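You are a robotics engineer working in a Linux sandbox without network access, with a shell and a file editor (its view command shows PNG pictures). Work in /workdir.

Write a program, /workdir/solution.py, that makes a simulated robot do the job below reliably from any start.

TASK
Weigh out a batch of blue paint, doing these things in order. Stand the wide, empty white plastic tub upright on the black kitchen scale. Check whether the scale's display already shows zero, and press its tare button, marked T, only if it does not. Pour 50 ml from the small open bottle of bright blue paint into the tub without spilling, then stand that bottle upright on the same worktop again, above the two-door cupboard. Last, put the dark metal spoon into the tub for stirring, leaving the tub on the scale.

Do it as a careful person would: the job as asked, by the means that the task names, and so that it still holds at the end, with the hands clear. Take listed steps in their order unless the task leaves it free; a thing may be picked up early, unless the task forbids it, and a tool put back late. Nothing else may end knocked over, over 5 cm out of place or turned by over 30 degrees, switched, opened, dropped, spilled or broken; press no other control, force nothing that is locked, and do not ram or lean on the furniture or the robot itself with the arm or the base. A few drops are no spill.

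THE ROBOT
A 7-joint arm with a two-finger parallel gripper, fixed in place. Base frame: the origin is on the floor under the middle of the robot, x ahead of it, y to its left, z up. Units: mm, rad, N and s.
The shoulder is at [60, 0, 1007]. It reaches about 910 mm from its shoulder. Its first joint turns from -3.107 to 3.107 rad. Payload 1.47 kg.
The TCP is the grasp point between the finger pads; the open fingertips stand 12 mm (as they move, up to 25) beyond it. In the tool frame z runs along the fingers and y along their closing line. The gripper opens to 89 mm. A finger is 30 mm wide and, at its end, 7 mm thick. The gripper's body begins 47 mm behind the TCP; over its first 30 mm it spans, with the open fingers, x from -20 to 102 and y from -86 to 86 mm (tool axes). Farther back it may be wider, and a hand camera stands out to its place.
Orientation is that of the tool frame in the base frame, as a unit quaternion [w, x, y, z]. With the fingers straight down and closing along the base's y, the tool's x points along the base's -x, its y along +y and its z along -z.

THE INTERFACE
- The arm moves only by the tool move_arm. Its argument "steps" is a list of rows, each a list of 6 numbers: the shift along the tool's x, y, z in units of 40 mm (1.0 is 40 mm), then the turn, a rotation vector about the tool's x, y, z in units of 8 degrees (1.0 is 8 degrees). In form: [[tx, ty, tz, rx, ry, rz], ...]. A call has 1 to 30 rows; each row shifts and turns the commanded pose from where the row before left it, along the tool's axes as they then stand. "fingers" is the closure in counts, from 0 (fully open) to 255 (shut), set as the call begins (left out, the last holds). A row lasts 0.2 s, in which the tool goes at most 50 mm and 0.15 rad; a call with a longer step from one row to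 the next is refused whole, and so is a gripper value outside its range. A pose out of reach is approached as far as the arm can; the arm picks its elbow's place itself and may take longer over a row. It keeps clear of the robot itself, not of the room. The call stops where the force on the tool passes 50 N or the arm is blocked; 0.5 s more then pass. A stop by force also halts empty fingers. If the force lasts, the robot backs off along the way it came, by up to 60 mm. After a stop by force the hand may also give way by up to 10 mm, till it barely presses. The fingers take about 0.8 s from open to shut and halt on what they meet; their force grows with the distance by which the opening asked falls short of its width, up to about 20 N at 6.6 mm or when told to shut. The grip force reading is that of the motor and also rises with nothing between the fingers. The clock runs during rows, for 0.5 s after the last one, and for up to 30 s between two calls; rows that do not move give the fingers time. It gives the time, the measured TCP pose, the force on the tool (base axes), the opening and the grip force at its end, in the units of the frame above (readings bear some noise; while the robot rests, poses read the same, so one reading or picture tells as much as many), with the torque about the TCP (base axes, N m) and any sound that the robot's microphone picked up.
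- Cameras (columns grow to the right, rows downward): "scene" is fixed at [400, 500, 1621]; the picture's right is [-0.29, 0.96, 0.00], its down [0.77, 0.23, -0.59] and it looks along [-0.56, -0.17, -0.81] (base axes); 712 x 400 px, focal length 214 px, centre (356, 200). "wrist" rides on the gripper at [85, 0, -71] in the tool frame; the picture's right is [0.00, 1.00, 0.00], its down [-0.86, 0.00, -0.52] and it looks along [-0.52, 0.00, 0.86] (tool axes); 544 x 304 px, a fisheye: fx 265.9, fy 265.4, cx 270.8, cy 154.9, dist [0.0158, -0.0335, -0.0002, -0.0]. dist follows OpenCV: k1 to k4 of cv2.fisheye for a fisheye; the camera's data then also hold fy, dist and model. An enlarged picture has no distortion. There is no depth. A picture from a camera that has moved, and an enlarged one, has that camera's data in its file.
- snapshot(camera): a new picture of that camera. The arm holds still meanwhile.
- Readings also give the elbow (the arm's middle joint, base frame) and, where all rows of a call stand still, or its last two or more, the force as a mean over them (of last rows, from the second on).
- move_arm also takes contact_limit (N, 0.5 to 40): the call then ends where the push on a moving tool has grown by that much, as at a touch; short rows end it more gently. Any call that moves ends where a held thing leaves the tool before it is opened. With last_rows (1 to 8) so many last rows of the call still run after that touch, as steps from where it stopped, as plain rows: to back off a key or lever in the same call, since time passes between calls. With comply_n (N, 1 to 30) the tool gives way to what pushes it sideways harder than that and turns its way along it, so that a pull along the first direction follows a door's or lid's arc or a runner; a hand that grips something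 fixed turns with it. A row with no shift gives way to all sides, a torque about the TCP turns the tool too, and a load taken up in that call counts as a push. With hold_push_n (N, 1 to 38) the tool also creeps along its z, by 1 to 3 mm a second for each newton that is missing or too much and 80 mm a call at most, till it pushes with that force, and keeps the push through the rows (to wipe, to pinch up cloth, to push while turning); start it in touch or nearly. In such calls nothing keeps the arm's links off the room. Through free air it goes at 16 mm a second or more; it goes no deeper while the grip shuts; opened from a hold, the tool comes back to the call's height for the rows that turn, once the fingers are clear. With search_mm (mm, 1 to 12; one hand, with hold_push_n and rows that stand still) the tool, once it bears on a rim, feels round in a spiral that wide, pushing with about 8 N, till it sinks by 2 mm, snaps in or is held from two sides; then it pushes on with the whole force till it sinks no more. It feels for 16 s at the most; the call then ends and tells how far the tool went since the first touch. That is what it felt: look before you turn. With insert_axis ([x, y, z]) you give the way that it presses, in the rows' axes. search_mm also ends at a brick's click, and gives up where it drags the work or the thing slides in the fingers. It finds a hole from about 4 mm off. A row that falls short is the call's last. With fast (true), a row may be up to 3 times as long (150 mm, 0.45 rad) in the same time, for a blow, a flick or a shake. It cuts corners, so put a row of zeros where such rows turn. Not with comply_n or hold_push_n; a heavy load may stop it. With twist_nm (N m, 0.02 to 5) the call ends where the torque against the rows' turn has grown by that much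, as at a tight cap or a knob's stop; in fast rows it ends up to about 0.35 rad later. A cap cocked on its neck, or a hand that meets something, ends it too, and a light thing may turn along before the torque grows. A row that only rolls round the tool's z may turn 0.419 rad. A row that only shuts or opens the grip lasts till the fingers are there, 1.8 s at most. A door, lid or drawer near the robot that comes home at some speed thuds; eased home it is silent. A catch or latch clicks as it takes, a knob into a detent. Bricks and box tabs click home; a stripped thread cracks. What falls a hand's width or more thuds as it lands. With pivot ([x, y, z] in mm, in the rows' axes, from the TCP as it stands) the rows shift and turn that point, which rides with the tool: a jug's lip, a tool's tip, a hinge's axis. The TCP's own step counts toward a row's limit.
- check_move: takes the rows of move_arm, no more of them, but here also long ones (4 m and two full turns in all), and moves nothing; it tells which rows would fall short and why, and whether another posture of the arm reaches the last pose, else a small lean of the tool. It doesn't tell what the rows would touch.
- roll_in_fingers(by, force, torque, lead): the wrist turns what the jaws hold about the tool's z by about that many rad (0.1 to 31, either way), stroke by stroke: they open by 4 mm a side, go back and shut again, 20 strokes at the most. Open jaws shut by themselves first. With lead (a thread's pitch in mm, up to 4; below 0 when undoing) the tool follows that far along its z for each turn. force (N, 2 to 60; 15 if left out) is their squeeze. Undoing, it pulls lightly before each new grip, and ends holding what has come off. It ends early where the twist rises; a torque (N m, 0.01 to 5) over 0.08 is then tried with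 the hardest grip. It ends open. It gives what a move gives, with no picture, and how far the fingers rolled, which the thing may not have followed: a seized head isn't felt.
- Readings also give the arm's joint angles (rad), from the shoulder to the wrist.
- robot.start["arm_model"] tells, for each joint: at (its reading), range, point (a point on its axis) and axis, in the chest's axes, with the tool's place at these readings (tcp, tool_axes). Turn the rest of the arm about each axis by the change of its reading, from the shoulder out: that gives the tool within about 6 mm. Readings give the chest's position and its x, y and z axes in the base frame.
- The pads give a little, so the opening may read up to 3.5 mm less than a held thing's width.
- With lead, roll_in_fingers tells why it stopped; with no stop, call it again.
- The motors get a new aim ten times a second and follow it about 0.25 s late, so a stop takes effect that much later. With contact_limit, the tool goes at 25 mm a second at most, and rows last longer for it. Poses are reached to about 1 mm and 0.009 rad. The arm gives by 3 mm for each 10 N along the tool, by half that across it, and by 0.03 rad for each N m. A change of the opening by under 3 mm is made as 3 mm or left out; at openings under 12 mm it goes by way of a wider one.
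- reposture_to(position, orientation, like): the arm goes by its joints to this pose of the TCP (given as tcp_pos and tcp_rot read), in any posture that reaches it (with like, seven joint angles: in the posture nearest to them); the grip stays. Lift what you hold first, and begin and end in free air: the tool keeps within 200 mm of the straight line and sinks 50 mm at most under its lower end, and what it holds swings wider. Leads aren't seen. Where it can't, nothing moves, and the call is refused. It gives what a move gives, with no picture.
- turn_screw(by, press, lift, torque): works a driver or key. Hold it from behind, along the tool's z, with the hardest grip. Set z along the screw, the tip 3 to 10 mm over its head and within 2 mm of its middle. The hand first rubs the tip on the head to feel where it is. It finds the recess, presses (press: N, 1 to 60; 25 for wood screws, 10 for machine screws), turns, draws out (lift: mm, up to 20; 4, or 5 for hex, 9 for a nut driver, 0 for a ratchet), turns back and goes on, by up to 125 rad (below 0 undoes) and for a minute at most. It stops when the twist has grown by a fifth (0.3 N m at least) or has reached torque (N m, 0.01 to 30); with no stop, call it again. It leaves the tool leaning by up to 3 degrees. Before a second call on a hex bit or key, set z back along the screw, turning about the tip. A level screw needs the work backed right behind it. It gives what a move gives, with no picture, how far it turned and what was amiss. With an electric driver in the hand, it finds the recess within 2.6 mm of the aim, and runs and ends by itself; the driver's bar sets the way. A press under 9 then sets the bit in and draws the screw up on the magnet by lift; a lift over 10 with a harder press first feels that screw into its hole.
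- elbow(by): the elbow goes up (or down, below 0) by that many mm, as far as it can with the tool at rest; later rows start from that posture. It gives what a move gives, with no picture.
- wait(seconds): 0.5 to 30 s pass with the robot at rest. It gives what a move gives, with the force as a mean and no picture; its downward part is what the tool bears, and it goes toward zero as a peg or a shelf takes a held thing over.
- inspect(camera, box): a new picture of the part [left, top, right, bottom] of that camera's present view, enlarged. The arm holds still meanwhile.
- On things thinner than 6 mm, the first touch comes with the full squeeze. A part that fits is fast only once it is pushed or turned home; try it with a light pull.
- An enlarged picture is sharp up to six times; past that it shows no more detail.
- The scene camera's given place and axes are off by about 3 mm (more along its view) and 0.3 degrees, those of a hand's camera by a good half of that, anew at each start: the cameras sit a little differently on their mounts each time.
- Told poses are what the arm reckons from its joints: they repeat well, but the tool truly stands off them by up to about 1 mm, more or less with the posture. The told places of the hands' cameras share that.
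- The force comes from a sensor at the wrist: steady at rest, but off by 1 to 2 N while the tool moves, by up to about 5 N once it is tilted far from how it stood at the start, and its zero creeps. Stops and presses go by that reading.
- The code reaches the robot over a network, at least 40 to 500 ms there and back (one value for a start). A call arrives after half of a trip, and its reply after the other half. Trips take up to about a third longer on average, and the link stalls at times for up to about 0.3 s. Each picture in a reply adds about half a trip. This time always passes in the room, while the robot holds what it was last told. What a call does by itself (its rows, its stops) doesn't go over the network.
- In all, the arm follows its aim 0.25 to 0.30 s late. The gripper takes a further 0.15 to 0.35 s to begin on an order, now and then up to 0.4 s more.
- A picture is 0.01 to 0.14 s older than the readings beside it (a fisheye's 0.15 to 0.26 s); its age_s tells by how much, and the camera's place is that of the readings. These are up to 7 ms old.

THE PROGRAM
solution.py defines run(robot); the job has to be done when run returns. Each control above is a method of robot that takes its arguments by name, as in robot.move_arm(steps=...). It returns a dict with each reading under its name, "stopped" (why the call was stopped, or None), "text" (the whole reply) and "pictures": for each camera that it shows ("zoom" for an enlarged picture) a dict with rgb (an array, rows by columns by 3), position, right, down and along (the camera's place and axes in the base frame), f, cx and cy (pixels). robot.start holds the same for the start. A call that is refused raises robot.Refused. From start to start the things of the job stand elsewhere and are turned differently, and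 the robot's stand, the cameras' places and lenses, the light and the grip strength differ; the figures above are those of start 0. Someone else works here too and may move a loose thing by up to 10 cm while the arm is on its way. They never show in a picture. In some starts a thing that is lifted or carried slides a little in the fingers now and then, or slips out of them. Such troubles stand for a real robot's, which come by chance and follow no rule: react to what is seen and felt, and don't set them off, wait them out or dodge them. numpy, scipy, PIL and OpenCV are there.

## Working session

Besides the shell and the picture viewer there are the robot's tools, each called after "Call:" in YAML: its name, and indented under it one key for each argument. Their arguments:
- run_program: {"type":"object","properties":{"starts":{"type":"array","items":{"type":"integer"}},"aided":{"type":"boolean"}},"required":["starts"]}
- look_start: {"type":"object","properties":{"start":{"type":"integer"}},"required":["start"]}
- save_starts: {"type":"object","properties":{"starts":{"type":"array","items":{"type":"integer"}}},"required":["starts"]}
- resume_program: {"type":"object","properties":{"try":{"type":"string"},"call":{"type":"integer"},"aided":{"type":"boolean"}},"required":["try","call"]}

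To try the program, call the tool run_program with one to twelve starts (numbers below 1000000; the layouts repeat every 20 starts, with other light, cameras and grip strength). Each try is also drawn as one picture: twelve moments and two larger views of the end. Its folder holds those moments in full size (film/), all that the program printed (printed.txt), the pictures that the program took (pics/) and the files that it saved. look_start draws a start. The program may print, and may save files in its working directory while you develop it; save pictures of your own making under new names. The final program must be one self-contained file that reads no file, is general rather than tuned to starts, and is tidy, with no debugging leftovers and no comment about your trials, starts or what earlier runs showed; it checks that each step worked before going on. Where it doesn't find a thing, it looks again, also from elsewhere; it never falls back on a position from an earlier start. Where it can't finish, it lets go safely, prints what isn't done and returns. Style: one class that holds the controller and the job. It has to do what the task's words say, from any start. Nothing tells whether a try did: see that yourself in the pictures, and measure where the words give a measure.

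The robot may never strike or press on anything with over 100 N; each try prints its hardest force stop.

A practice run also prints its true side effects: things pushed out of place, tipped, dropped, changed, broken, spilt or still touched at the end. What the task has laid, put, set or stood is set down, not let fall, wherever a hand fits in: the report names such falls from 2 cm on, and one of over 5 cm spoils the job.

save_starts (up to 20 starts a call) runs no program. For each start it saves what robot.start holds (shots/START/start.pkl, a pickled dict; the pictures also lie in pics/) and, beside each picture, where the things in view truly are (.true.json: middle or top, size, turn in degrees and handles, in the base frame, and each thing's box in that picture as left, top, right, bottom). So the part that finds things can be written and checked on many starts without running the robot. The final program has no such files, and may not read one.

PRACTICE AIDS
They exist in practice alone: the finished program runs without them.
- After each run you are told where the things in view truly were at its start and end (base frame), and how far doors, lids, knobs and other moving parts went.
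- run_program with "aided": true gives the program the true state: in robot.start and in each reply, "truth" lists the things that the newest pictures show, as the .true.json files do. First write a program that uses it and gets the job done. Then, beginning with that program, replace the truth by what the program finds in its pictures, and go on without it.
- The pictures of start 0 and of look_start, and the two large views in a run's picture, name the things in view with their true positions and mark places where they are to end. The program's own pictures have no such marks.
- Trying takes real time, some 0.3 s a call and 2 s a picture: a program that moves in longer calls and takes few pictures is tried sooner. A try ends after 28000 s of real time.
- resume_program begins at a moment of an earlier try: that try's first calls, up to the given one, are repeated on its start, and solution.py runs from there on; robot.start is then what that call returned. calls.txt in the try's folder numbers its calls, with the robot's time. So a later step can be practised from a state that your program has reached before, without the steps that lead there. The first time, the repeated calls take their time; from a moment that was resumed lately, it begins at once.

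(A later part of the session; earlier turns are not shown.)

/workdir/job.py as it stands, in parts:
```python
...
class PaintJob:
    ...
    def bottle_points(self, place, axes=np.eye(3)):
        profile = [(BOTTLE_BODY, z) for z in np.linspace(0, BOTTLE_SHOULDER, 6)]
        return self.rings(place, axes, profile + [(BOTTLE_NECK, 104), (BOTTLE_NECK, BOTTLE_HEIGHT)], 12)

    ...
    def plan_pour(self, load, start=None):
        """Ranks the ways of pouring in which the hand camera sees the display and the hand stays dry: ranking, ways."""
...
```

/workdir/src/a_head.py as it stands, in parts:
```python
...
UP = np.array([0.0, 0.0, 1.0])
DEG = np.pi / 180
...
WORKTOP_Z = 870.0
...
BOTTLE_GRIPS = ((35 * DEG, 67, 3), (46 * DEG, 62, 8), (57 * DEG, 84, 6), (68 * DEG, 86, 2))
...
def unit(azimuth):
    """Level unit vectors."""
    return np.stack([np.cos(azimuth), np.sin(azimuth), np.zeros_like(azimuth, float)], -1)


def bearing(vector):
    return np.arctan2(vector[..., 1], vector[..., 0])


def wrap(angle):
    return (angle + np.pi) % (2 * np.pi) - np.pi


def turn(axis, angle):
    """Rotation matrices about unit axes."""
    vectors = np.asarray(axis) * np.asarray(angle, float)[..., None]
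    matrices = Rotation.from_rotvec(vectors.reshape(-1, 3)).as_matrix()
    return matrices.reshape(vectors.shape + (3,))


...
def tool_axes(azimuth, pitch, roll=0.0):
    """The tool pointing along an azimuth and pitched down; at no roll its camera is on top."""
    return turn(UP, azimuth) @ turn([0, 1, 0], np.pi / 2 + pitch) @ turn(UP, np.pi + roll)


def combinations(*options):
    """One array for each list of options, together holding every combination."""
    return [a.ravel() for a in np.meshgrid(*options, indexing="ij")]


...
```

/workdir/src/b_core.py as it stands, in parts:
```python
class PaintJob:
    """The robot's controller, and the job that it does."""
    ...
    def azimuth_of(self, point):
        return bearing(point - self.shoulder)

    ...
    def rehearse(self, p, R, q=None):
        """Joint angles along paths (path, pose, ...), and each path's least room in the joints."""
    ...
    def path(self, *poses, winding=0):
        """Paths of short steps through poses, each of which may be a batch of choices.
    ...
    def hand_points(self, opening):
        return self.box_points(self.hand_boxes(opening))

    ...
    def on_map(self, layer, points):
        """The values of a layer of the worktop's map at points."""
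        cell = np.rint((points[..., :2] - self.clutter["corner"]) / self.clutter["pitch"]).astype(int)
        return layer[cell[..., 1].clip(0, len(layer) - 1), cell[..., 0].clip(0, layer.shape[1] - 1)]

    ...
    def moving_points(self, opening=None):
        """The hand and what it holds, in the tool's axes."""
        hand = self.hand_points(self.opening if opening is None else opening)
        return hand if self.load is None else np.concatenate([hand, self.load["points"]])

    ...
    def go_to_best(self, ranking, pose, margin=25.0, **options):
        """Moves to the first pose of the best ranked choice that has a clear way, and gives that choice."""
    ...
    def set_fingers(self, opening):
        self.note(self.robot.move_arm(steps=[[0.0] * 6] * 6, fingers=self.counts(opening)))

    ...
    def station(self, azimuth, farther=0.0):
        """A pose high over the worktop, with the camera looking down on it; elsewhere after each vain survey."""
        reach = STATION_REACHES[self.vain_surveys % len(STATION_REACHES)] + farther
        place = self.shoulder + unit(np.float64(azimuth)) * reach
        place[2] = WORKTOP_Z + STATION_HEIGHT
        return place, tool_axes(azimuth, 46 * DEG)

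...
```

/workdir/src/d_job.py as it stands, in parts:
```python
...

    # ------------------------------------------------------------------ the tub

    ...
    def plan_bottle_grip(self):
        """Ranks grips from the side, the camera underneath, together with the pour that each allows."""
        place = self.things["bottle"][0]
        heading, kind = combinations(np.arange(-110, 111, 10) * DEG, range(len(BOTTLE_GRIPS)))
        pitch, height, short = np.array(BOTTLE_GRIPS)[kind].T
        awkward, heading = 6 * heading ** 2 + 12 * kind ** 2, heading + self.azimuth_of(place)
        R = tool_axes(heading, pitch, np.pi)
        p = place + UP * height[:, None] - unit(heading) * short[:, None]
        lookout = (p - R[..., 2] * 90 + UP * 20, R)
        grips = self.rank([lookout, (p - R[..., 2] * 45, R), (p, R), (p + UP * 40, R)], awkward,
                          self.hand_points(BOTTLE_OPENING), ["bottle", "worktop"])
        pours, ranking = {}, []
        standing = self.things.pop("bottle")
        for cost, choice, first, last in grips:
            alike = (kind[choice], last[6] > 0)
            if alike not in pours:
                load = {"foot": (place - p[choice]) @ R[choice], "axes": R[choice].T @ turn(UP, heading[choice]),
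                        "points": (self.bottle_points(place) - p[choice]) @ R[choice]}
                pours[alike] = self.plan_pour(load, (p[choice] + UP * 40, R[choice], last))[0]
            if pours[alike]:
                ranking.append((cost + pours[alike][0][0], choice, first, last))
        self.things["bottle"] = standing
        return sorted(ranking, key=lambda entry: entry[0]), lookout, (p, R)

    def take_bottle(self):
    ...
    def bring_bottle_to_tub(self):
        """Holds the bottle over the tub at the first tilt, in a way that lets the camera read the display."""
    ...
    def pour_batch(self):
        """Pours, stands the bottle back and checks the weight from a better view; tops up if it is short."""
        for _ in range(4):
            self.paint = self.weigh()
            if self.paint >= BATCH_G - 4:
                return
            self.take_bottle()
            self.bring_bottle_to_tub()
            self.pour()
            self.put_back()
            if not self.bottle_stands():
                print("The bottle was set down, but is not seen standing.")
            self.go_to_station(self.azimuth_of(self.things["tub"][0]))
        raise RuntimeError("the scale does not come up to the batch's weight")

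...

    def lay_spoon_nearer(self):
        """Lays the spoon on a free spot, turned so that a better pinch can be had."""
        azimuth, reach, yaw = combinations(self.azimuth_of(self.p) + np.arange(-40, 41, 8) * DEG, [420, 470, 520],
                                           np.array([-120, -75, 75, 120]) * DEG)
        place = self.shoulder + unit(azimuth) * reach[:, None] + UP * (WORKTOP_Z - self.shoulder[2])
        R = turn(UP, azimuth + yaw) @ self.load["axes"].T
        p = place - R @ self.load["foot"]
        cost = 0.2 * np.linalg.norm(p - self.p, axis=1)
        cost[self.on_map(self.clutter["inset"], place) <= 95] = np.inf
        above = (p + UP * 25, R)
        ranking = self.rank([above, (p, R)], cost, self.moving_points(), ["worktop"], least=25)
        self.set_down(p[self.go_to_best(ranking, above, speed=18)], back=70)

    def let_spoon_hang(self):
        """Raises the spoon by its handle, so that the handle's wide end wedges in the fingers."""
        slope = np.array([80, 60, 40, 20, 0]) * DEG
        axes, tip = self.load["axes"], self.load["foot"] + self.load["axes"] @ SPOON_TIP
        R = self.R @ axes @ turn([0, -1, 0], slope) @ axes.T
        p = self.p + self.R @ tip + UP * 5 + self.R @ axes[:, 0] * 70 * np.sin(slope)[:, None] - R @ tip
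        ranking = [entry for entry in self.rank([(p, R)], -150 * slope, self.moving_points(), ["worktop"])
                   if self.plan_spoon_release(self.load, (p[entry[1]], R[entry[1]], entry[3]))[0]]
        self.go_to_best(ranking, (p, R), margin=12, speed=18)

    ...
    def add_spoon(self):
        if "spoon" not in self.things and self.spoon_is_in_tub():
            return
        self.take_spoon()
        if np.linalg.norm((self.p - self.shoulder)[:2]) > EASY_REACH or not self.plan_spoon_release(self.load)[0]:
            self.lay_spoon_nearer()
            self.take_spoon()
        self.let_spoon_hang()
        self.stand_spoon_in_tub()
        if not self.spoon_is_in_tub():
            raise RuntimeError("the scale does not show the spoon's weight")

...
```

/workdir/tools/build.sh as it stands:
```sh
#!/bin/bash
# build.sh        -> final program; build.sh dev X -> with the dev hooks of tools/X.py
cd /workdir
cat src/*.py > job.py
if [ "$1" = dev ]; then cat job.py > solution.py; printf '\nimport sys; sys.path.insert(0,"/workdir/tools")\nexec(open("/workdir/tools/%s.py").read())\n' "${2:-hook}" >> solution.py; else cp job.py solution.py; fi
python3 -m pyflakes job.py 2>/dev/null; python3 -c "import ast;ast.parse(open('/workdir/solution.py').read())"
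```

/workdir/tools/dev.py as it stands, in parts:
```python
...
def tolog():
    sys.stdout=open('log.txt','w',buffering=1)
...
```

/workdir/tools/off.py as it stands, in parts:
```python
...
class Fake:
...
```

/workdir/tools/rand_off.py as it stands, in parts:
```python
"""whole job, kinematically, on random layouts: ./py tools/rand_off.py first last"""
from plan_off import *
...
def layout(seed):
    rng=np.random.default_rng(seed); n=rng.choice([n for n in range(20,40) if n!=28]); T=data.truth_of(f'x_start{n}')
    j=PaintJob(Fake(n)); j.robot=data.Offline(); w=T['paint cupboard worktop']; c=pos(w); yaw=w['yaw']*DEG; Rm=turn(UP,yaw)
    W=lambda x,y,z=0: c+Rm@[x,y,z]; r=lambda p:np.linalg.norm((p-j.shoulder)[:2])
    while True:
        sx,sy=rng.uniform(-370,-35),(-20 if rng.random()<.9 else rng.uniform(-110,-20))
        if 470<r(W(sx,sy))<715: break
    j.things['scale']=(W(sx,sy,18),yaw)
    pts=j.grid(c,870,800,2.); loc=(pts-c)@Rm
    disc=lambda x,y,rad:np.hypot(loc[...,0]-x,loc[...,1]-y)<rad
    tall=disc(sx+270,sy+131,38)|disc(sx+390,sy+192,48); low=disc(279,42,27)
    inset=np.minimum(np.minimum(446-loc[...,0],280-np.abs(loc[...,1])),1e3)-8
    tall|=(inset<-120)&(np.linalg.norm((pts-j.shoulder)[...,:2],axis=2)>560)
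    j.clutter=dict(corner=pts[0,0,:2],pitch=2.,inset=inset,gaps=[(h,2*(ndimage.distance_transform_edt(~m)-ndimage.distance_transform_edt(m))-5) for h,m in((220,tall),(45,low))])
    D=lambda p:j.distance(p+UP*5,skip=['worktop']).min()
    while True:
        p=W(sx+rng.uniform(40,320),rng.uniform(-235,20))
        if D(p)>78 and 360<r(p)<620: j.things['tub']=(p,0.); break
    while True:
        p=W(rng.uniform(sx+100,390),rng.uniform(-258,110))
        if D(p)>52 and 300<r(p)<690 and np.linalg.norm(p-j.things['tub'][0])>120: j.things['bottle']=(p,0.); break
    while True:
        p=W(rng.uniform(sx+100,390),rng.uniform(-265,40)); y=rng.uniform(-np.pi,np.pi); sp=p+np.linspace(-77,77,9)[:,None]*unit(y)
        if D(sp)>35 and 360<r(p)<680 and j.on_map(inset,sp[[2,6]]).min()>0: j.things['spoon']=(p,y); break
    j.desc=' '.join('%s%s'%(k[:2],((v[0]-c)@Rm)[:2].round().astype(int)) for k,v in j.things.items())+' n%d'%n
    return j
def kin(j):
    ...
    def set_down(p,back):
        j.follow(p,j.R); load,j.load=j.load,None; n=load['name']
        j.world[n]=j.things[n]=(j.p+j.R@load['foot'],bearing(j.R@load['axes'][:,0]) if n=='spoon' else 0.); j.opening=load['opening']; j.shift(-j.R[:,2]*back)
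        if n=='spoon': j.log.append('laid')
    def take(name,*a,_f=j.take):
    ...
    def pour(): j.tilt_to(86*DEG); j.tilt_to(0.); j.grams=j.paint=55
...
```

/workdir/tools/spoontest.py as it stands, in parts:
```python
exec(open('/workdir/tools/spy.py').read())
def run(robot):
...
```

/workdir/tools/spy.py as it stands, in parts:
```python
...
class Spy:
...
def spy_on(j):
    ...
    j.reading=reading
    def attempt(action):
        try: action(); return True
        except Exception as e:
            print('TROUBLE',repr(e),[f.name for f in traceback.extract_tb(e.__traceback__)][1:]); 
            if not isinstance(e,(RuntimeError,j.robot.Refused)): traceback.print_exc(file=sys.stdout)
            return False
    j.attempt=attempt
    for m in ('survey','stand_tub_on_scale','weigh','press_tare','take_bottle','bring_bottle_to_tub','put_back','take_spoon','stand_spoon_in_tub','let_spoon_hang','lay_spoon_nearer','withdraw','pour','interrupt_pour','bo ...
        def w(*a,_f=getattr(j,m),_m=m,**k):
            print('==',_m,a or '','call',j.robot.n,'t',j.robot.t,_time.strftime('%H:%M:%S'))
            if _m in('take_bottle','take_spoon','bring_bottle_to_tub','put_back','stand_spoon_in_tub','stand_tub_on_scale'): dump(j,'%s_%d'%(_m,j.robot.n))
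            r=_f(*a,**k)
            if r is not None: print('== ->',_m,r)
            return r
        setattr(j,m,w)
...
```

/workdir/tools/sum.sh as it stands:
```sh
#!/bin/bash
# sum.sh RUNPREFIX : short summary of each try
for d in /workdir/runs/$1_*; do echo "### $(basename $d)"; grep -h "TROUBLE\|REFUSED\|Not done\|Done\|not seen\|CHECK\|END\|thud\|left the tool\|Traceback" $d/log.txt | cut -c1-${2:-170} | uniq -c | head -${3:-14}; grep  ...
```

```bash
cd /workdir && cat > /tmp/u6.py <<'E'
from rand_off import *
print(Fake(20).start['arm_model']['range'])
j=layout(190); kin(j); j.things['tub']=(j.things['scale'][0],0.); j.opening=74; place=j.things.pop('bottle')[0]
print('tub r',np.linalg.norm((j.things['tub'][0]-j.shoulder)[:2]),'az',j.azimuth_of(j.things['tub'][0])/DEG,j.azimuth_of(place)/DEG)
station(j,j.azimuth_of(place))
for kind,h in ((0,30),(1,30),(2,40)):
    pitch,height,short=job.BOTTLE_GRIPS[kind]; H=np.array([h*DEG+j.azimuth_of(place)])
    R = tool_axes(H, pitch, np.pi); p = place + UP * height - unit(H) * short
    rk=j.rank([(p-R[...,2]*90+UP*20,R),(p,R),(p+UP*40,R)],np.zeros(1),j.hand_points(74),['bottle','worktop'])
    load = {"foot": (place - p[0]) @ R[0], "axes": R[0].T @ turn(UP, H[0]), "points": (j.bottle_points(place) - p[0]) @ R[0]}
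    def rank(poses,cost,points,start=None,least=0):
        ways=combinations(np.arange(0, 360, 12), np.arange(-75, 76, 15), [0, 20])
        ok=np.flatnonzero(np.isfinite(cost)&(ways[2]==0)); print(kind,h,len(ok),start[2].round(1))
        for lw in (0,1):
          P=[(a[ok],b[ok]) for a,b in poses]
          J,room=j.rehearse(*j.path(start[:2],*P,winding=np.array([[lw,0,0,0,0,0]]*len(ok))),start[2])
          for k in np.argsort(cost[ok])[:40:5]: print('  ',lw,round(wrap(ways[0][ok[k]]*DEG-j.azimuth_of(j.things['tub'][0]))/DEG),ways[1][ok[k]],round(room[k],2),J[k,-1].round(1),(np.abs(np.diff(J[k],axis=0)).sum(1)>0).sum(),J.shape[1])
        return []
    old=j.rank; j.rank=rank; j.plan_pour(load,(p[0]+UP*40,R[0],rk[0][3])); j.rank=old
E
./py /tmp/u6.py
```

```text
[[-3.05433, 3.05433], [-2.02458, 2.05949], [-3.05433, 3.05433], [-0.05236, 3.15905], [-3.05433, 3.05433], [-1.65806, 3.10669], [-3.05433, 3.05433]]
tub r 630.0104937951572 az 80.23173103381976 33.91340441243729
0 30 56 [0.2 0.3 0.3 1.9 1.3 0.4 1.4]
   0 -80 -30 -0.0 [ 2.2  0.4 -1.1  2.1  0.8 -0.   2.8] 13 39
   0 4 30 -0.09 [ 1.8  0.1 -0.7  2.2  0.4 -0.1  2.9] 15 39
   0 -68 -45 -0.04 [ 1.7  0.1 -0.6  2.2  0.4 -0.1  2.8] 15 39
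   0 -44 -45 -0.04 [ 0.8 -0.1  0.6  2.2  0.3  0.   2.8] 24 39
   0 -44 -60 -0.04 [0.6 0.3 0.6 1.8 0.8 1.2 2.8] 35 39
   0 -20 -75 -0.12 [0.7 0.9 0.6 1.  0.8 1.9 2.9] 38 39
   0 -32 -75 -0.06 [0.6 0.7 0.6 1.4 0.9 1.7 2.9] 38 39
   0 16 15 -0.09 [ 0.5 -0.2  0.9  2.1  0.3  0.4  2.9] 28 39
   1 -80 -30 -1.0 [0.5 1.4 0.5 0.1 0.5 2.  1.4] 10 53
   1 4 30 -1.0 [0.4 1.2 0.5 0.4 0.5 1.9 1.4] 9 53
   1 -68 -45 -1.0 [0.4 1.2 0.5 0.4 0.5 1.9 1.4] 9 53
   1 -44 -45 -1.0 [ 0.6  0.4  0.2  1.8  1.8 -0.2  1.4] 3 53
   1 -44 -60 -1.0 [ 0.6  0.4  0.2  1.8  1.8 -0.2  1.3] 3 53
   1 -20 -75 -1.0 [ 0.9  0.4 -0.   1.7  2.  -0.2  1.3] 4 53
   1 -32 -75 -1.0 [ 0.9  0.4 -0.1  1.7  2.1 -0.2  1.3] 4 53
   1 16 15 -1.0 [ 0.6  0.4  0.2  1.8  1.8 -0.2  1.4] 3 53
1 30 42 [0.2 0.4 0.3 1.8 0.8 0.4 1.9]
   0 -92 -30 -0.03 [0.8 0.2 0.  2.  0.3 0.1 2.8] 7 39
   0 -8 45 -0.06 [0.8 0.2 0.1 2.1 0.2 0.1 2.9] 8 39
   0 -56 -60 -0.05 [ 0.8 -0.   0.5  2.1  0.2  0.3  2.8] 22 39
   0 -44 60 -0.02 [ 0.8  0.2 -0.   2.   0.3  0.1  2.8] 5 39
   0 -20 -75 -0.16 [0.9 1.1 0.7 0.6 0.6 2.1 3. ] 37 39
   0 -32 75 -0.04 [ 0.8  0.2 -0.   2.   0.3  0.1  2.8] 5 39
   0 28 30 -0.05 [ 0.7 -0.   0.5  2.1  0.2  0.3  2.8] 21 39
   0 -68 -60 -0.03 [0.8 0.1 0.3 2.1 0.2 0.2 2.8] 15 39
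   1 -92 -30 -1.0 [0.4 1.1 0.5 0.4 0.3 1.8 1.4] 10 53
   1 -8 45 -1.0 [0.4 1.1 0.5 0.4 0.3 1.9 1.4] 10 53
   1 -56 -60 -0.08 [ 0.8  0.3 -0.1  2.   0.3  0.1  2.9] 3 53
   1 -44 60 -0.1 [0.4 1.1 0.5 0.5 0.3 1.8 1.4] 12 53
   1 -20 -75 -0.31 [ 1.   0.3 -0.3  2.   0.1  0.1  3.1] 4 53
   1 -32 75 -1.0 [0.5 1.2 0.5 0.3 0.2 1.9 1.4] 13 53
   1 28 30 -0.09 [ 0.8  0.3 -0.2  2.   0.3  0.1  2.9] 3 53
   1 -68 -60 -0.12 [ 0.9  0.3 -0.2  2.   0.3  0.1  2.9] 3 53
2 40 39 [0.2 0.4 0.3 1.6 0.4 0.8 2.1]
   0 -92 -30 -0.02 [0.6 0.3 0.2 1.8 0.1 0.5 2.8] 7 39
   0 -56 -45 -0.06 [0.7 0.2 0.4 1.8 0.1 0.6 2.9] 14 39
   0 -56 -60 -0.04 [0.7 0.1 0.5 1.8 0.1 0.7 2.8] 19 39
   0 16 45 -0.04 [0.6 0.2 0.3 1.8 0.1 0.6 2.8] 11 39
   0 28 30 -0.02 [0.6 0.1 0.5 1.9 0.1 0.7 2.8] 18 39
   0 -8 30 -0.08 [0.6 0.2 0.3 1.8 0.1 0.6 2.9] 10 39
   0 -56 75 -0.16 [0.6 0.3 0.2 1.8 0.1 0.5 3. ] 5 39
   0 -8 -75 -0.03 [0.9 0.8 0.7 0.6 0.1 2.  2.2] 30 39
   1 -92 -30 -1.0 [0.5 1.1 0.5 0.2 0.1 1.9 1.5] 9 53
   1 -56 -45 -0.02 [0.4 1.  0.5 0.6 0.2 1.7 1.5] 7 53
   1 -56 -60 -0.03 [0.5 0.3 0.2 1.8 0.1 0.5 2.8] 3 53
   1 16 45 -1.0 [0.4 1.  0.5 0.5 0.1 1.8 1.4] 8 53
   1 28 30 -0.03 [0.5 0.3 0.2 1.8 0.1 0.5 2.8] 3 53
   1 -8 30 -0.14 [0.4 1.  0.5 0.5 0.1 1.8 1.5] 8 53
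   1 -56 75 -1.0 [0.5 1.1 0.5 0.4 0.1 1.8 1.5] 12 53
   1 -8 -75 -0.14 [0.5 0.3 0.1 1.8 0.1 0.5 2.9] 4 53
```

```bash
cd /workdir && python3 - <<'E'
def sub(f,a,b,n=1):
    s=open(f).read(); assert s.count(a)==n,(f,a,s.count(a)); open(f,'w').write(s.replace(a,b))
s=open('src/d_job.py').read()
a=s.index('    def lay_spoon_nearer(self):'); b=s.index('    def let_spoon_hang(self):')
s=s[:a]+s[b:]
a=s.index('    # ------------------------------------------------------------------ the tub')
s=s[:a]+'''    def set_down_nearer(self, yaws):
        """Sets what is held on a free spot, at one of some yaws from the arm, so that a better grip can be had."""
        azimuth, reach, yaw = combinations(self.azimuth_of(self.p) + np.arange(-40, 41, 8) * DEG, [420, 470, 520], yaws)
        place = self.shoulder + unit(azimuth) * reach[:, None] + UP * (WORKTOP_Z - self.shoulder[2])
        R = turn(UP, azimuth + yaw) @ self.load["axes"].T
        p = place - R @ self.load["foot"]
        cost = 0.2 * np.linalg.norm(p - self.p, axis=1)
        cost[self.on_map(self.clutter["inset"], place) <= 95] = np.inf
        for other, _ in self.things.values():
            cost[np.linalg.norm(place - other, axis=1) < 140] = np.inf
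        above = (p + UP * 25, R)
        ranking = self.rank([above, (p, R)], cost, self.moving_points(), ["worktop"], least=25)
        self.set_down(p[self.go_to_best(ranking, above, speed=18, spin=0.08)], back=80)

'''+s[a:]
open('src/d_job.py','w').write(s)
sub('src/d_job.py','self.lay_spoon_nearer()','self.set_down_nearer(np.array([-120, -75, 75, 120]) * DEG)')
sub('src/d_job.py','''            if pours[alike]:
                ranking.append((cost + pours[alike][0][0], choice, first, last))
''','''            ranking.append((cost + (pours[alike][0][0] if pours[alike] else 1000), choice, first, last))
''')
sub('src/d_job.py','''"""Ranks grips from the side, the camera underneath, together with the pour that each allows."""''','''"""Ranks grips from the side, the camera underneath, those first that allow a good pour."""''')
sub('src/d_job.py','''            self.take_bottle()
            self.bring_bottle_to_tub()
''','''            self.take_bottle()
            if not self.plan_pour(self.load)[0]:
                self.set_down_nearer(np.array([-30, 0, 30]) * DEG)
                self.take_bottle()
            self.bring_bottle_to_tub()
''')
sub('tools/spy.py',"'lay_spoon_nearer'","'set_down_nearer','reach_for'")
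sub('tools/spy.py',"print('==',_m,a or ''","print('==',_m,a[:1] or ''")
sub('tools/spy.py',"if r is not None: print","if r is not None and _m!='reach_for': print")
sub('tools/rand_off.py',"if n=='spoon': j.log.append('laid')","if sys._getframe(1).f_code.co_name=='set_down_nearer': j.log.append('laid' if n=='spoon' else 'MOVED-BOTTLE')")
sub('tools/rand_off.py',"        p=W(rng.uniform(sx+100,390),rng.uniform(-258,110))\n","        p=W(rng.uniform(sx+100,390),rng.uniform(-258,110) if seed<1000 else rng.uniform(-20,120))\n")
E
tools/build.sh; export OMP_NUM_THREADS=1 OPENBLAS_NUM_THREADS=1; ./py tools/rand_off.py - 190; (timeout 550 ./py tools/rand_off.py 1000 1055 > /tmp/r0.txt 2>&1 & timeout 550 ./py tools/rand_off.py 1055 1110 > /tmp/r1.txt 2>&1; wait); cat /tmp/r0.txt /tmp/r1.txt | wc -l;  cat /tmp/r0.txt /tmp/r1.txt | grep -v "pitch[0-9]* [0-9]*s$\|pitch[0-9]* laid [0-9]*s$" | cut -c1-220; cat /tmp/r0.txt /tmp/r1.txt | grep -o "pitch[0-9]*" | sort | uniq -c
```

```text
190 ok   sc[-342  -51] tu[-130 -205] bo[151  97] sp[ 170 -173] n25 pitch35 MOVED-BOTTLE pitch35 7s
110
1014 ok   sc[-174  -20] tu[ 144 -105] bo[142  27] sp[ 256 -170] n32 pitch35 nr-stand_spoon_in_tub !ROOM 99 [[-1.27  0.31  2.09  1.66 -0.78  1.78  1.79]] shift/go_to_station !swing15/187 7s
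1022 ok   sc[-62 -20] tu[ 159 -104] bo[ 89 114] sp[293 -32] n37 pitch35 !ROOM 5 [[-0.16  0.76  1.13  1.85  1.15 -0.43  1.47]] set_down/put_back 6s
    105 pitch35
      5 pitch46
```

```bash
cd /workdir && cat tools/dev.py | head -30; head -3 runs/020_start20/log.txt | cut -c1-200; ./py - <<'E'
from off import *
for n in (1,2,3,4,5,6,7,9,13,15): print(n,Fake(n).start['tcp_pos'],list(Fake(n).start.keys())[:3])
E
```

```text
import numpy as np, os, sys, time, pickle, cv2
from scipy.spatial.transform import Rotation as Rot
np.set_printoptions(precision=2,suppress=True,linewidth=200)
def quatR(q): return Rot.from_quat([q[1],q[2],q[3],q[0]]).as_matrix()
def Rquat(R):
    q=Rot.from_matrix(R).as_quat(); return [float(q[3]),float(q[0]),float(q[1]),float(q[2])]
def rot(ax,a): ax=np.array(ax,float); return Rot.from_rotvec(ax/np.linalg.norm(ax)*a).as_matrix()
def down(yaw):
    x=np.array([np.cos(yaw),np.sin(yaw),0]); z=np.array([0,0,-1.]); return np.c_[x,np.cross(z,x),z]
def side(az,al,s=1):
    f=np.array([np.cos(az),np.sin(az),0]); a=np.array([0,0,1.])
    z=f*np.cos(al)-a*np.sin(al); x=s*(a*np.cos(al)+f*np.sin(al)); return np.c_[x,np.cross(z,x),z]
def proj(pic,P):
    d=np.atleast_2d(P)-pic['position']; c=np.c_[d@pic['right'],d@pic['down'],d@pic['along']]
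    if pic.get('model')=='fisheye':
        r=np.hypot(c[:,0],c[:,1])+1e-9; t=np.arctan2(r,c[:,2]); k=pic['dist']
        td=t*(1+k[0]*t**2+k[1]*t**4+k[2]*t**6+k[3]*t**8)
        return np.c_[pic['cx']+pic['f']*td*c[:,0]/r,pic['cy']+pic['fy']*td*c[:,1]/r]
    return np.c_[pic['cx']+pic['f']*c[:,0]/c[:,2],pic['cy']+pic['f']*c[:,1]/c[:,2]]
class C:
    def __init__(s,robot):
        s.r=robot; s.take(robot.start); s.scene=robot.start.get('pictures',{}).get('scene')
    def take(s,o):
        s.o=o; s.p=np.array(o['tcp_pos'],float); s.R=quatR(o['tcp_rot']); return o
    def rows(s,poses,step=35,turn=0.12):
        rows=[];pc=s.p;Rc=s.R
        for p,R in poses:
            p=np.array(p,float); rv=Rot.from_matrix(Rc.T@R).as_rotvec(); d=p-pc
            n=int(max(1,np.ceil(np.linalg.norm(d)/step),np.ceil(np.linalg.norm(rv)/turn)))
            for i in range(n):
== survey (['tub', 'bottle', 'scale', 'spoon'],) call 0 t 0 11:29:56
  #1 t3.5 RP  [420.8, 120.0, 1229.9] op 88.8 F [0.6, 3.4, 0.0] T [-0.37, 0.05, -0.31] q [ 0.3 -0.8 -0.   2.3  0.   0.9  0. ]  
  #4 t6.0 RP  [436.0, 55.3, 1229.6] op 88.8 F [0.4, 3.2, 0.4] T [-0.35, 0.08, -0.31] q [ 0.1 -0.8  0.   2.3  0.   0.9 -0. ]  
1 [52.4, 388.3, 1240.8] ['stopped', 'text', 'time']
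2 [319.0, 353.6, 1200.8] ['stopped', 'text', 'time']
3 [299.1, 113.7, 1292.6] ['stopped', 'text', 'time']
4 [147.9, 284.4, 1259.6] ['stopped', 'text', 'time']
5 [350.9, 273.0, 1200.8] ['stopped', 'text', 'time']
6 [392.0, 254.3, 1201.1] ['stopped', 'text', 'time']
7 [367.8, -135.1, 1268.5] ['stopped', 'text', 'time']
9 [-60.3, 387.1, 1200.8] ['stopped', 'text', 'time']
13 [98.4, 379.6, 1201.8] ['stopped', 'text', 'time']
15 [303.3, 102.7, 1289.3] ['stopped', 'text', 'time']
```

```bash
cd /workdir && cat > tools/force.py <<'E'
exec(open('/workdir/tools/spy.py').read())
def run(robot):
    global BOTTLE_GRIPS
    tolog(); j=PaintJob(Spy(robot)); spy_on(j)
    L={1:(52,388),2:(319,354),3:(299,114),4:(148,284),5:(351,273),6:(392,254),7:(368,-135),9:(-60,387),13:(98,380),15:(303,103)}
    n=min(L,key=lambda k:np.linalg.norm(j.p[:2]-L[k])); print('SCENARIO',n)
    if n in(1,2): BOTTLE_GRIPS=BOTTLE_GRIPS[n+1:n+2]
    if n==3:
        pp=j.plan_pour; once=[]
        def plan_pour(load,start=None):
            if start is None and not once: once.append(1); return [],None
            return pp(load,start)
        j.plan_pour=plan_pour
    if n==5:
        ps=j.plan_spoon_grip; once=[]
        def plan():
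            r,l,g=ps()
            if not once:
                once.append(1); y=j.things['spoon'][1]; r2=[e for e in r if abs(np.cos(bearing(g[1][e[1]][:,1])-y))>0.3]; print('SKEW',len(r),len(r2))
                if not r2:
                    rk=j.rank
                    def rank(poses,cost,*a,**k):
                        if len(cost)==120: cost=np.where(cost>1000,cost,np.inf)
                        return rk(poses,cost,*a,**k)
                    j.rank=rank; r2,l,g=ps(); j.rank=rk
                r=r2
            return r,l,g
        j.plan_spoon_grip=plan
    if n in(6,7,15):
        fo=j.follow; once=[]; what={6:'tub',7:'spoon',15:'bottle'}[n]
        def follow(P,A,**k):
            hit=not once and j.load and j.load['name']==what and (k.get('speed') in(22,24) if n!=15 else k.get('speed')==8)
            if not hit: return fo(P,A,**k)
            once.append(1)
            if n==15: fo(j.p+UP*15,j.R,**k)
            else: m=max(2,int(len(P)*(0.5 if n==6 else 0.25))); fo(P[:m],A[:m],**k)
            print('DROP',what,j.p); j.set_fingers(j.opening+(14 if n==15 else 25))
            if n!=15: j.set_fingers(0)
            else: j.load['foot']=j.load['foot']; j.opening=0
            raise RuntimeError('the arm was stopped: dropped')
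        j.follow=follow
        if n==15:
            w=j.withdraw; o=[]
            def withdraw():
                if not o: o.append(1); j.holds=lambda:False; w(); del j.holds
                else: w()
            j.withdraw=withdraw
    if n==13:
        sp=j.stays_put; cnt={}
        def stays_put(name):
            cnt[name]=cnt.get(name,0)+1; r=sp(name)
            if cnt[name] in(1,3): print('FAKE DOUBT',name); return False
            return r
        j.stays_put=stays_put
    j.run(); print('END t',j.robot.t,_time.strftime('%H:%M:%S'))
E
tools/build.sh dev force; cp -r src /tmp/src_bak3
```

```text
(no output)
```

Call:
run_program:
  starts: [21,22,23,104,25,26,27,109,33,35]
  aided: true

```text
start 21: the program ran to its end; ended at 398 s after 255 calls; force stops 0; side effects: none; picture: runs/022_start21/film.png
truly, at the start (base frame, mm): rinse tub middle [202.0, 395.0, 930.0], turned 38.0 degrees; kitchen scale pan top [287.0, 615.0, 888.0], turned -45.0 degrees; kitchen scale tare button middle [252.0, 503.0, 889.0], slid to -0.0 (shut 0.0, open 2.0); cyan paint bottle middle [475.0, 102.0, 930.0], turned 103.0 degrees; paint cupboard worktop top [480.0, 450.0, 870.0], turned -45.0 degrees; old spoon middle [647.0, 108.0, 873.0], turned -83.0 degrees
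truly, at the end (base frame, mm): rinse tub middle [293.0, 619.0, 948.0], turned 40.0 degrees; kitchen scale pan top [287.0, 615.0, 888.0], turned -45.0 degrees; kitchen scale tare button middle [252.0, 503.0, 889.0], slid to -0.0 (shut 0.0, open 2.0); cyan paint bottle middle [477.0, 102.0, 930.0], turned 102.0 degrees; paint cupboard worktop top [480.0, 450.0, 870.0], turned -45.0 degrees; old spoon middle [305.0, 634.0, 951.0], turned 60.0 degrees; kitchen scale middle [274.0, 602.0, 879.0], turned -45.0 degrees
truly, parts that move: kitchen scale tare button slides from 0 (shut) to 2 (open) mm: -0 at the start, -0 to 1.6 on the way, -0 at the end

start 22: the program ran to its end; ended at 524 s after 337 calls; force stops 0; side effects: none; picture: runs/022_start22/film.png
truly, at the start (base frame, mm): rinse tub middle [194.0, 416.0, 930.0], turned 46.0 degrees; kitchen scale pan top [260.0, 643.0, 888.0], turned -45.0 degrees; kitchen scale tare button middle [225.0, 530.0, 889.0], slid to -0.0 (shut 0.0, open 2.0); cyan paint bottle middle [404.0, 566.0, 930.0], turned -94.0 degrees; paint cupboard worktop top [480.0, 450.0, 870.0], turned -45.0 degrees; old spoon middle [437.0, 194.0, 873.0], turned 44.0 degrees; white nozzle tip middle [544.0, 545.0, 1077.0], turned -45.0 degrees; white nozzle cap middle [544.0, 545.0, 1053.0], turned -45.0 degrees; white bottle cap middle [671.0, 503.0, 1015.0], turned -45.0 degrees; white squeeze bottle middle [544.0, 545.0, 955.0], turned -45.0 degrees; cyan bottle cap middle [707.0, 283.0, 885.0], turned 45.0 degrees; white paint bottle middle [671.0, 503.0, 945.0], turned -45.0 degrees
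truly, at the end (base frame, mm): rinse tub middle [256.0, 640.0, 948.0], turned 83.0 degrees; kitchen scale pan top [260.0, 643.0, 888.0], turned -45.0 degrees; kitchen scale tare button middle [225.0, 530.0, 889.0], slid to -0.0 (shut 0.0, open 2.0); cyan paint bottle middle [405.0, 566.0, 930.0], turned -95.0 degrees; paint cupboard worktop top [480.0, 450.0, 870.0], turned -45.0 degrees; old spoon middle [270.0, 653.0, 951.0], turned 45.0 degrees
truly, parts that move: kitchen scale tare button slides from 0 (shut) to 2 (open) mm: -0 at the start, -0 to 1.6 on the way, -0 at the end; left paint cupboard door turns from 0 (shut) to 108 (open) degrees: 0 at the start, 0 to 0 on the way, 0 at the end; right paint cupboard door turns from 0 (shut) to 108 (open) degrees: 0 at the start, 0 to 0 on the way, 0 at the end

start 23: the program ran to its end; ended at 342 s after 243 calls; force stops 0; side effects: none; picture: runs/022_start23/film.png
truly, at the start (base frame, mm): rinse tub middle [362.0, 402.0, 930.0], turned 159.0 degrees; kitchen scale pan top [251.0, 581.0, 888.0], turned -45.0 degrees; kitchen scale tare button middle [216.0, 468.0, 889.0], slid to -0.0 (shut 0.0, open 2.0); cyan paint bottle middle [255.0, 240.0, 930.0], turned 57.0 degrees; paint cupboard worktop top [445.0, 415.0, 870.0], turned -45.0 degrees; old spoon middle [517.0, 242.0, 873.0], turned -160.0 degrees; mixing cup middle [-42.0, 707.0, 917.0], turned 45.0 degrees; kitchen scale middle [238.0, 568.0, 879.0], turned -45.0 degrees
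truly, at the end (base frame, mm): rinse tub middle [252.0, 579.0, 948.0], turned 160.0 degrees; kitchen scale pan top [251.0, 581.0, 888.0], turned -45.0 degrees; kitchen scale tare button middle [216.0, 468.0, 889.0], slid to -0.0 (shut 0.0, open 2.0); cyan paint bottle middle [256.0, 241.0, 930.0], turned 58.0 degrees; paint cupboard worktop top [445.0, 415.0, 870.0], turned -45.0 degrees; old spoon middle [238.0, 604.0, 955.0], turned 120.0 degrees; kitchen scale middle [238.0, 568.0, 879.0], turned -45.0 degrees
truly, parts that move: kitchen scale tare button slides from 0 (shut) to 2 (open) mm: -0 at the start, -0 to 1.5 on the way, -0 at the end

start 104: the program ran to its end; ended at 533 s after 356 calls; force stops 0; side effects: none; picture: runs/022_start104/film.png
truly, at the start (base frame, mm): rinse tub middle [513.0, 181.0, 930.0], turned 116.0 degrees; kitchen scale pan top [405.0, 356.0, 888.0], turned -45.0 degrees; kitchen scale tare button middle [370.0, 244.0, 889.0], slid to -0.0 (shut 0.0, open 2.0); cyan paint bottle middle [689.0, 66.0, 930.0], turned 34.0 degrees; paint cupboard worktop top [445.0, 344.0, 870.0], turned -45.0 degrees; old spoon middle [548.0, -70.0, 873.0], turned -68.0 degrees
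truly, at the end (base frame, mm): rinse tub middle [405.0, 358.0, 948.0], turned 116.0 degrees; kitchen scale pan top [405.0, 356.0, 888.0], turned -45.0 degrees; kitchen scale tare button middle [370.0, 244.0, 889.0], slid to -0.0 (shut 0.0, open 2.0); cyan paint bottle middle [689.0, 69.0, 930.0], turned 30.0 degrees; paint cupboard worktop top [445.0, 344.0, 870.0], turned -45.0 degrees; old spoon middle [424.0, 363.0, 951.0], turned 15.0 degrees; kitchen scale middle [392.0, 344.0, 879.0], turned -45.0 degrees; white nozzle tip middle [689.0, 259.0, 1077.0], turned -45.0 degrees; white nozzle cap middle [689.0, 259.0, 1053.0], turned -45.0 degrees
truly, parts that move: kitchen scale tare button slides from 0 (shut) to 2 (open) mm: -0 at the start, -0 to 1.7 on the way, -0 at the end; right paint cupboard door turns from 0 (shut) to 108 (open) degrees: 0 at the start, 0 to 0 on the way, 0 at the end

start 25: the program ran to its end; ended at 507 s after 292 calls; force stops 0; side effects: none; picture: runs/022_start25/film.png
truly, at the start (base frame, mm): rinse tub middle [442.0, 350.0, 930.0], turned -141.0 degrees; kitchen scale pan top [316.0, 515.0, 888.0], turned -45.0 degrees; kitchen scale tare button middle [282.0, 403.0, 889.0], slid to -0.0 (shut 0.0, open 2.0); cyan paint bottle middle [574.0, 264.0, 930.0], turned -32.0 degrees; paint cupboard worktop top [445.0, 415.0, 870.0], turned -45.0 degrees; old spoon middle [690.0, 132.0, 873.0], turned 25.0 degrees; white nozzle cap middle [600.0, 418.0, 1053.0], turned -45.0 degrees; kitchen scale middle [303.0, 503.0, 879.0], turned -45.0 degrees
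truly, at the end (base frame, mm): rinse tub middle [318.0, 517.0, 948.0], turned -140.0 degrees; kitchen scale pan top [316.0, 515.0, 888.0], turned -45.0 degrees; kitchen scale tare button middle [282.0, 403.0, 889.0], slid to -0.0 (shut 0.0, open 2.0); cyan paint bottle middle [575.0, 265.0, 930.0], turned -32.0 degrees; paint cupboard worktop top [445.0, 415.0, 870.0], turned -45.0 degrees; old spoon middle [336.0, 516.0, 950.0], turned 0.0 degrees; kitchen scale middle [303.0, 503.0, 879.0], turned -45.0 degrees
truly, parts that move: kitchen scale tare button slides from 0 (shut) to 2 (open) mm: -0 at the start, -0 to 1.6 on the way, -0 at the end

start 26: the program ran to its end; ended at 538 s after 462 calls; force stops 0; side effects: rinse tub tipped; rinse tub was dropped, not set down; picture: runs/022_start26/film.png
truly, at the start (base frame, mm): rinse tub middle [309.0, 517.0, 930.0], turned 13.0 degrees; kitchen scale pan top [173.0, 659.0, 888.0], turned -45.0 degrees; kitchen scale tare button middle [138.0, 547.0, 889.0], slid to -0.0 (shut 0.0, open 2.0); cyan paint bottle middle [257.0, 312.0, 930.0], turned -67.0 degrees; paint cupboard worktop top [445.0, 415.0, 870.0], turned -45.0 degrees; old spoon middle [541.0, 191.0, 873.0], turned -24.0 degrees; white nozzle tip middle [457.0, 561.0, 1077.0], turned -45.0 degrees; white nozzle cap middle [457.0, 561.0, 1053.0], turned -45.0 degrees; white bottle cap middle [584.0, 519.0, 1015.0], turned -45.0 degrees; white squeeze bottle middle [457.0, 561.0, 955.0], turned -45.0 degrees
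truly, at the end (base frame, mm): rinse tub middle [297.0, 466.0, 928.0], turned 26.0 degrees; kitchen scale pan top [173.0, 659.0, 888.0], turned -45.0 degrees; kitchen scale tare button middle [138.0, 547.0, 889.0], slid to -0.0 (shut 0.0, open 2.0); cyan paint bottle middle [257.0, 312.0, 930.0], turned -67.0 degrees; paint cupboard worktop top [445.0, 415.0, 870.0], turned -45.0 degrees; old spoon middle [541.0, 191.0, 873.0], turned -24.0 degrees
truly, parts that move: kitchen scale tare button slides from 0 (shut) to 2 (open) mm: -0 at the start, -0 to -0 on the way, -0 at the end

start 27: the program ran to its end; ended at 560 s after 380 calls; force stops 0; side effects: none; picture: runs/022_start27/film.png
truly, at the start (base frame, mm): rinse tub middle [450.0, -115.0, 930.0], turned -102.0 degrees; kitchen scale pan top [538.0, 66.0, 888.0], turned -90.0 degrees; kitchen scale tare button middle [434.0, 11.0, 889.0], slid to -0.0 (shut 0.0, open 2.0); cyan paint bottle middle [425.0, -387.0, 930.0], turned 4.0 degrees; paint cupboard worktop top [558.0, -21.0, 870.0], turned -90.0 degrees; old spoon middle [291.0, -318.0, 873.0], turned -92.0 degrees; white nozzle cap middle [670.0, -204.0, 1053.0], turned -90.0 degrees; cyan bottle cap middle [600.0, -300.0, 885.0], turned 0.0 degrees; white bottle cap middle [730.0, -324.0, 1015.0], turned -90.0 degrees; white squeeze bottle middle [670.0, -204.0, 955.0], turned -90.0 degrees
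truly, at the end (base frame, mm): rinse tub middle [539.0, 64.0, 948.0], turned -102.0 degrees; kitchen scale pan top [538.0, 66.0, 888.0], turned -90.0 degrees; kitchen scale tare button middle [434.0, 11.0, 889.0], slid to -0.0 (shut 0.0, open 2.0); cyan paint bottle middle [426.0, -388.0, 930.0], turned 5.0 degrees; paint cupboard worktop top [558.0, -21.0, 870.0], turned -90.0 degrees; old spoon middle [537.0, 90.0, 953.0], turned 90.0 degrees; kitchen scale middle [520.0, 66.0, 879.0], turned -90.0 degrees; white nozzle tip middle [670.0, -204.0, 1077.0], turned -90.0 degrees; white nozzle cap middle [670.0, -204.0, 1053.0], turned -90.0 degrees; white squeeze bottle middle [670.0, -204.0, 955.0], turned -90.0 degrees
truly, parts that move: kitchen scale tare button slides from 0 (shut) to 2 (open) mm: -0 at the start, -0 to 1.7 on the way, -0 at the end; right paint cupboard door turns from 0 (shut) to 108 (open) degrees: 0 at the start, 0 to 0 on the way, 0 at the end

start 109: the program ran to its end; ended at 433 s after 392 calls; force stops 0; side effects: rinse tub tipped; picture: runs/022_start109/film.png
truly, at the start (base frame, mm): rinse tub middle [257.0, 369.0, 930.0], turned -123.0 degrees; kitchen scale pan top [217.0, 571.0, 888.0], turned -45.0 degrees; cyan paint bottle middle [363.0, 504.0, 930.0], turned -54.0 degrees; paint cupboard worktop top [445.0, 486.0, 870.0], turned -45.0 degrees; old spoon middle [495.0, 246.0, 873.0], turned -117.0 degrees; white nozzle tip middle [501.0, 473.0, 1077.0], turned -45.0 degrees; white nozzle cap middle [501.0, 473.0, 1053.0], turned -45.0 degrees; white squeeze bottle middle [501.0, 473.0, 955.0], turned -45.0 degrees; white paint bottle middle [629.0, 430.0, 945.0], turned -45.0 degrees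; cyan bottle cap middle [672.0, 318.0, 885.0], turned 45.0 degrees
truly, at the end (base frame, mm): rinse tub middle [266.0, 336.0, 928.0], turned -125.0 degrees; kitchen scale pan top [217.0, 571.0, 888.0], turned -45.0 degrees; kitchen scale tare button middle [183.0, 458.0, 889.0], slid to -0.0 (shut 0.0, open 2.0); cyan paint bottle middle [363.0, 504.0, 930.0], turned -54.0 degrees; paint cupboard worktop top [445.0, 486.0, 870.0], turned -45.0 degrees; old spoon middle [495.0, 246.0, 873.0], turned -117.0 degrees
truly, parts that move: kitchen scale tare button slides from 0 (shut) to 2 (open) mm: -0 at the start, -0 to -0 on the way, -0 at the end

start 33: the program ran to its end; ended at 360 s after 255 calls; force stops 0; side effects: none; picture: runs/022_start33/film.png
truly, at the start (base frame, mm): rinse tub middle [381.0, 500.0, 930.0], turned -82.0 degrees; kitchen scale pan top [245.0, 658.0, 888.0], turned -45.0 degrees; kitchen scale tare button middle [210.0, 545.0, 889.0], slid to -0.0 (shut 0.0, open 2.0); cyan paint bottle middle [555.0, 419.0, 930.0], turned -60.0 degrees; paint cupboard worktop top [480.0, 450.0, 870.0], turned -45.0 degrees; old spoon middle [350.0, 269.0, 873.0], turned 54.0 degrees; white nozzle tip middle [529.0, 560.0, 1077.0], turned -45.0 degrees; white nozzle cap middle [529.0, 560.0, 1053.0], turned -45.0 degrees
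truly, at the end (base frame, mm): rinse tub middle [243.0, 658.0, 948.0], turned -81.0 degrees; kitchen scale pan top [245.0, 658.0, 888.0], turned -45.0 degrees; kitchen scale tare button middle [210.0, 545.0, 889.0], slid to -0.0 (shut 0.0, open 2.0); cyan paint bottle middle [556.0, 419.0, 930.0], turned -61.0 degrees; paint cupboard worktop top [480.0, 450.0, 870.0], turned -45.0 degrees; old spoon middle [252.0, 674.0, 950.0], turned 61.0 degrees
truly, parts that move: kitchen scale tare button slides from 0 (shut) to 2 (open) mm: -0 at the start, -0 to 1.5 on the way, -0 at the end

start 35: the program ran to its end; ended at 403 s after 269 calls; force stops 0; side effects: none; picture: runs/022_start35/film.png
truly, at the start (base frame, mm): rinse tub middle [307.0, 393.0, 930.0], turned 124.0 degrees; kitchen scale pan top [194.0, 638.0, 888.0], turned -45.0 degrees; kitchen scale tare button middle [159.0, 525.0, 889.0], slid to -0.0 (shut 0.0, open 2.0); cyan paint bottle middle [364.0, 575.0, 930.0], turned 90.0 degrees; paint cupboard worktop top [445.0, 415.0, 870.0], turned -45.0 degrees; old spoon middle [473.0, 158.0, 873.0], turned -130.0 degrees
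truly, at the end (base frame, mm): rinse tub middle [199.0, 635.0, 948.0], turned 126.0 degrees; kitchen scale pan top [194.0, 638.0, 888.0], turned -45.0 degrees; kitchen scale tare button middle [159.0, 525.0, 889.0], slid to -0.0 (shut 0.0, open 2.0); cyan paint bottle middle [301.0, 460.0, 930.0], turned 71.0 degrees; paint cupboard worktop top [445.0, 415.0, 870.0], turned -45.0 degrees; old spoon middle [215.0, 648.0, 951.0], turned 46.0 degrees; kitchen scale middle [181.0, 625.0, 879.0], turned -45.0 degrees; white nozzle tip middle [478.0, 540.0, 1077.0], turned -45.0 degrees
truly, parts that move: kitchen scale tare button slides from 0 (shut) to 2 (open) mm: -0 at the start, -0 to 2 on the way, -0 at the end; right paint cupboard door turns from 0 (shut) to 108 (open) degrees: 0 at the start, 0 to 0 on the way, 0 at the end
```

```bash
cd /workdir; grep -H "SCENARIO" runs/022_*/log.txt | cut -d/ -f2,3 | tr '\n' ' '; echo; sed -i 's/TROUBLE\\|/TROUBLE\\|DROP\\|FAKE\\|SKEW\\|set_down_nearer\\|/' tools/sum.sh; tools/sum.sh 022 150 8
```

```text
022_start104/log.txt:SCENARIO 15 022_start109/log.txt:SCENARIO 6 022_start21/log.txt:SCENARIO 4 022_start22/log.txt:SCENARIO 6 022_start23/log.txt:SCENARIO 1 022_start25/log.txt:SCENARIO 2 022_start26/log.txt:SCENARIO 6 022_start27/log.txt:SCENARIO 7 022_start33/log.txt:SCENARIO 5 022_start35/log.txt:SCENARIO 3 
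### 022_start104
      1 DROP bottle [688.6  67.1 953.1]
      1 TROUBLE RuntimeError('the arm was stopped: dropped') ['pour_batch', 'w', 'take_bottle', 'shift', 'follow']
      1 Done: the tub holds 55 g of paint (50 ml) and the spoon.
      1 END t 532.9 14:29:02
w35 w0 w0 w0 i47 i55 w55 w85 
### 022_start109
      1 DROP tub [ 206.3  423.7 1060.1]
      1 TROUBLE RuntimeError('the arm was stopped: dropped') ['w', 'stand_tub_on_scale', 'go_to_best', 'follow']
      3   #90 reposture_to REFUSED it found no way there; nothing moved
      1 TROUBLE RuntimeError('the tub is nowhere to be seen') ['start_afresh', 'w', 'survey']
      3   #135 reposture_to REFUSED it found no way there; nothing moved
      1 TROUBLE RuntimeError('the tub is nowhere to be seen') ['start_afresh', 'w', 'survey']
      2   #137 reposture_to REFUSED it found no way there; nothing moved
      2   #177 reposture_to REFUSED it found no way there; nothing moved

### 022_start21
      3   #24 reposture_to REFUSED it found no way there; nothing moved
      1 Done: the tub holds 57 g of paint (52 ml) and the spoon.
      1 END t 397.7 14:21:31
w35 w0 w0 i49 i57 w57 w87 
### 022_start22
      1 DROP tub [ 229.4  496.7 1019.7]
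      1 TROUBLE RuntimeError('the arm was stopped: dropped') ['w', 'stand_tub_on_scale', 'go_to_best', 'follow']
      1 Done: the tub holds 55 g of paint (50 ml) and the spoon.
      1 END t 523.9 14:31:58
w35 w0 w0 i47 i52 i53 i55 w55 w85 
### 022_start23
      3   #12 reposture_to REFUSED it found no way there; nothing moved
      1 Done: the tub holds 55 g of paint (50 ml) and the spoon.
      1 END t 341.5 14:19:37
w35 w0 w0 i48 i55 w55 w85 
### 022_start25
      1 == set_down_nearer (array([-2.09, -1.31,  1.31,  2.09]),) call 248 t 403.2 14:29:17
      1 Done: the tub holds 54 g of paint (49 ml) and the spoon.
      1 END t 507.1 14:31:48
w35 w0 w0 i41 i42 i43 i46 i49 i50 i52 i53 i54 w54 w84 
### 022_start26
      1 DROP tub [ 212.5  545.9 1059.2]
      1 TROUBLE RuntimeError('the arm was stopped: dropped') ['w', 'stand_tub_on_scale', 'go_to_best', 'follow']
      3   #93 reposture_to REFUSED it found no way there; nothing moved
      1 TROUBLE RuntimeError('the tub is nowhere to be seen') ['start_afresh', 'w', 'survey']
      3   #138 reposture_to REFUSED it found no way there; nothing moved
      1 TROUBLE RuntimeError('the tub is nowhere to be seen') ['start_afresh', 'w', 'survey']
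      2   #183 reposture_to REFUSED it found no way there; nothing moved
      3   #186 reposture_to REFUSED it found no way there; nothing moved

### 022_start27
      1   #3 reposture_to REFUSED it found no way there; nothing moved
      2   #6 reposture_to REFUSED it found no way there; nothing moved
      1   #41 reposture_to REFUSED it found no way there; nothing moved
      2   #44 reposture_to REFUSED it found no way there; nothing moved
      1 DROP spoon [ 362.9 -295.3 1063.9]
      1   #257 t388.2 6 {'fingers': 152} [362.9, -295.4, 1063.8] op 35.5 F [0.5, -0.5, 0.3] T [0.08, 0.11, -0.07] q [-1.  -0.5  0.3  2.4 -0.3  0.8  0.9]  thud
      1 TROUBLE RuntimeError('the arm was stopped: dropped') ['add_spoon', 'w', 'stand_spoon_in_tub', 'go_to_best', 'follow']
      1   #267 reposture_to REFUSED it found no way there; nothing moved
w35 w0 w0 i47 i56 w56 w56 w86 
### 022_start33
      1 SKEW 24 0
      1 == set_down_nearer (array([-2.09, -1.31,  1.31,  2.09]),) call 212 t 276.1 14:21:57
      1 Done: the tub holds 55 g of paint (50 ml) and the spoon.
      1 END t 360.4 14:23:26
w35 w0 w0 i48 i55 w55 w85 
### 022_start35
      1 == set_down_nearer (array([-0.52,  0.  ,  0.52]),) call 96 t 151.4 14:06:03
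      1 Done: the tub holds 55 g of paint (50 ml) and the spoon.
      1 END t 403.2 14:26:41
w35 w0 w0 i47 i52 i55 w55 w85 
```

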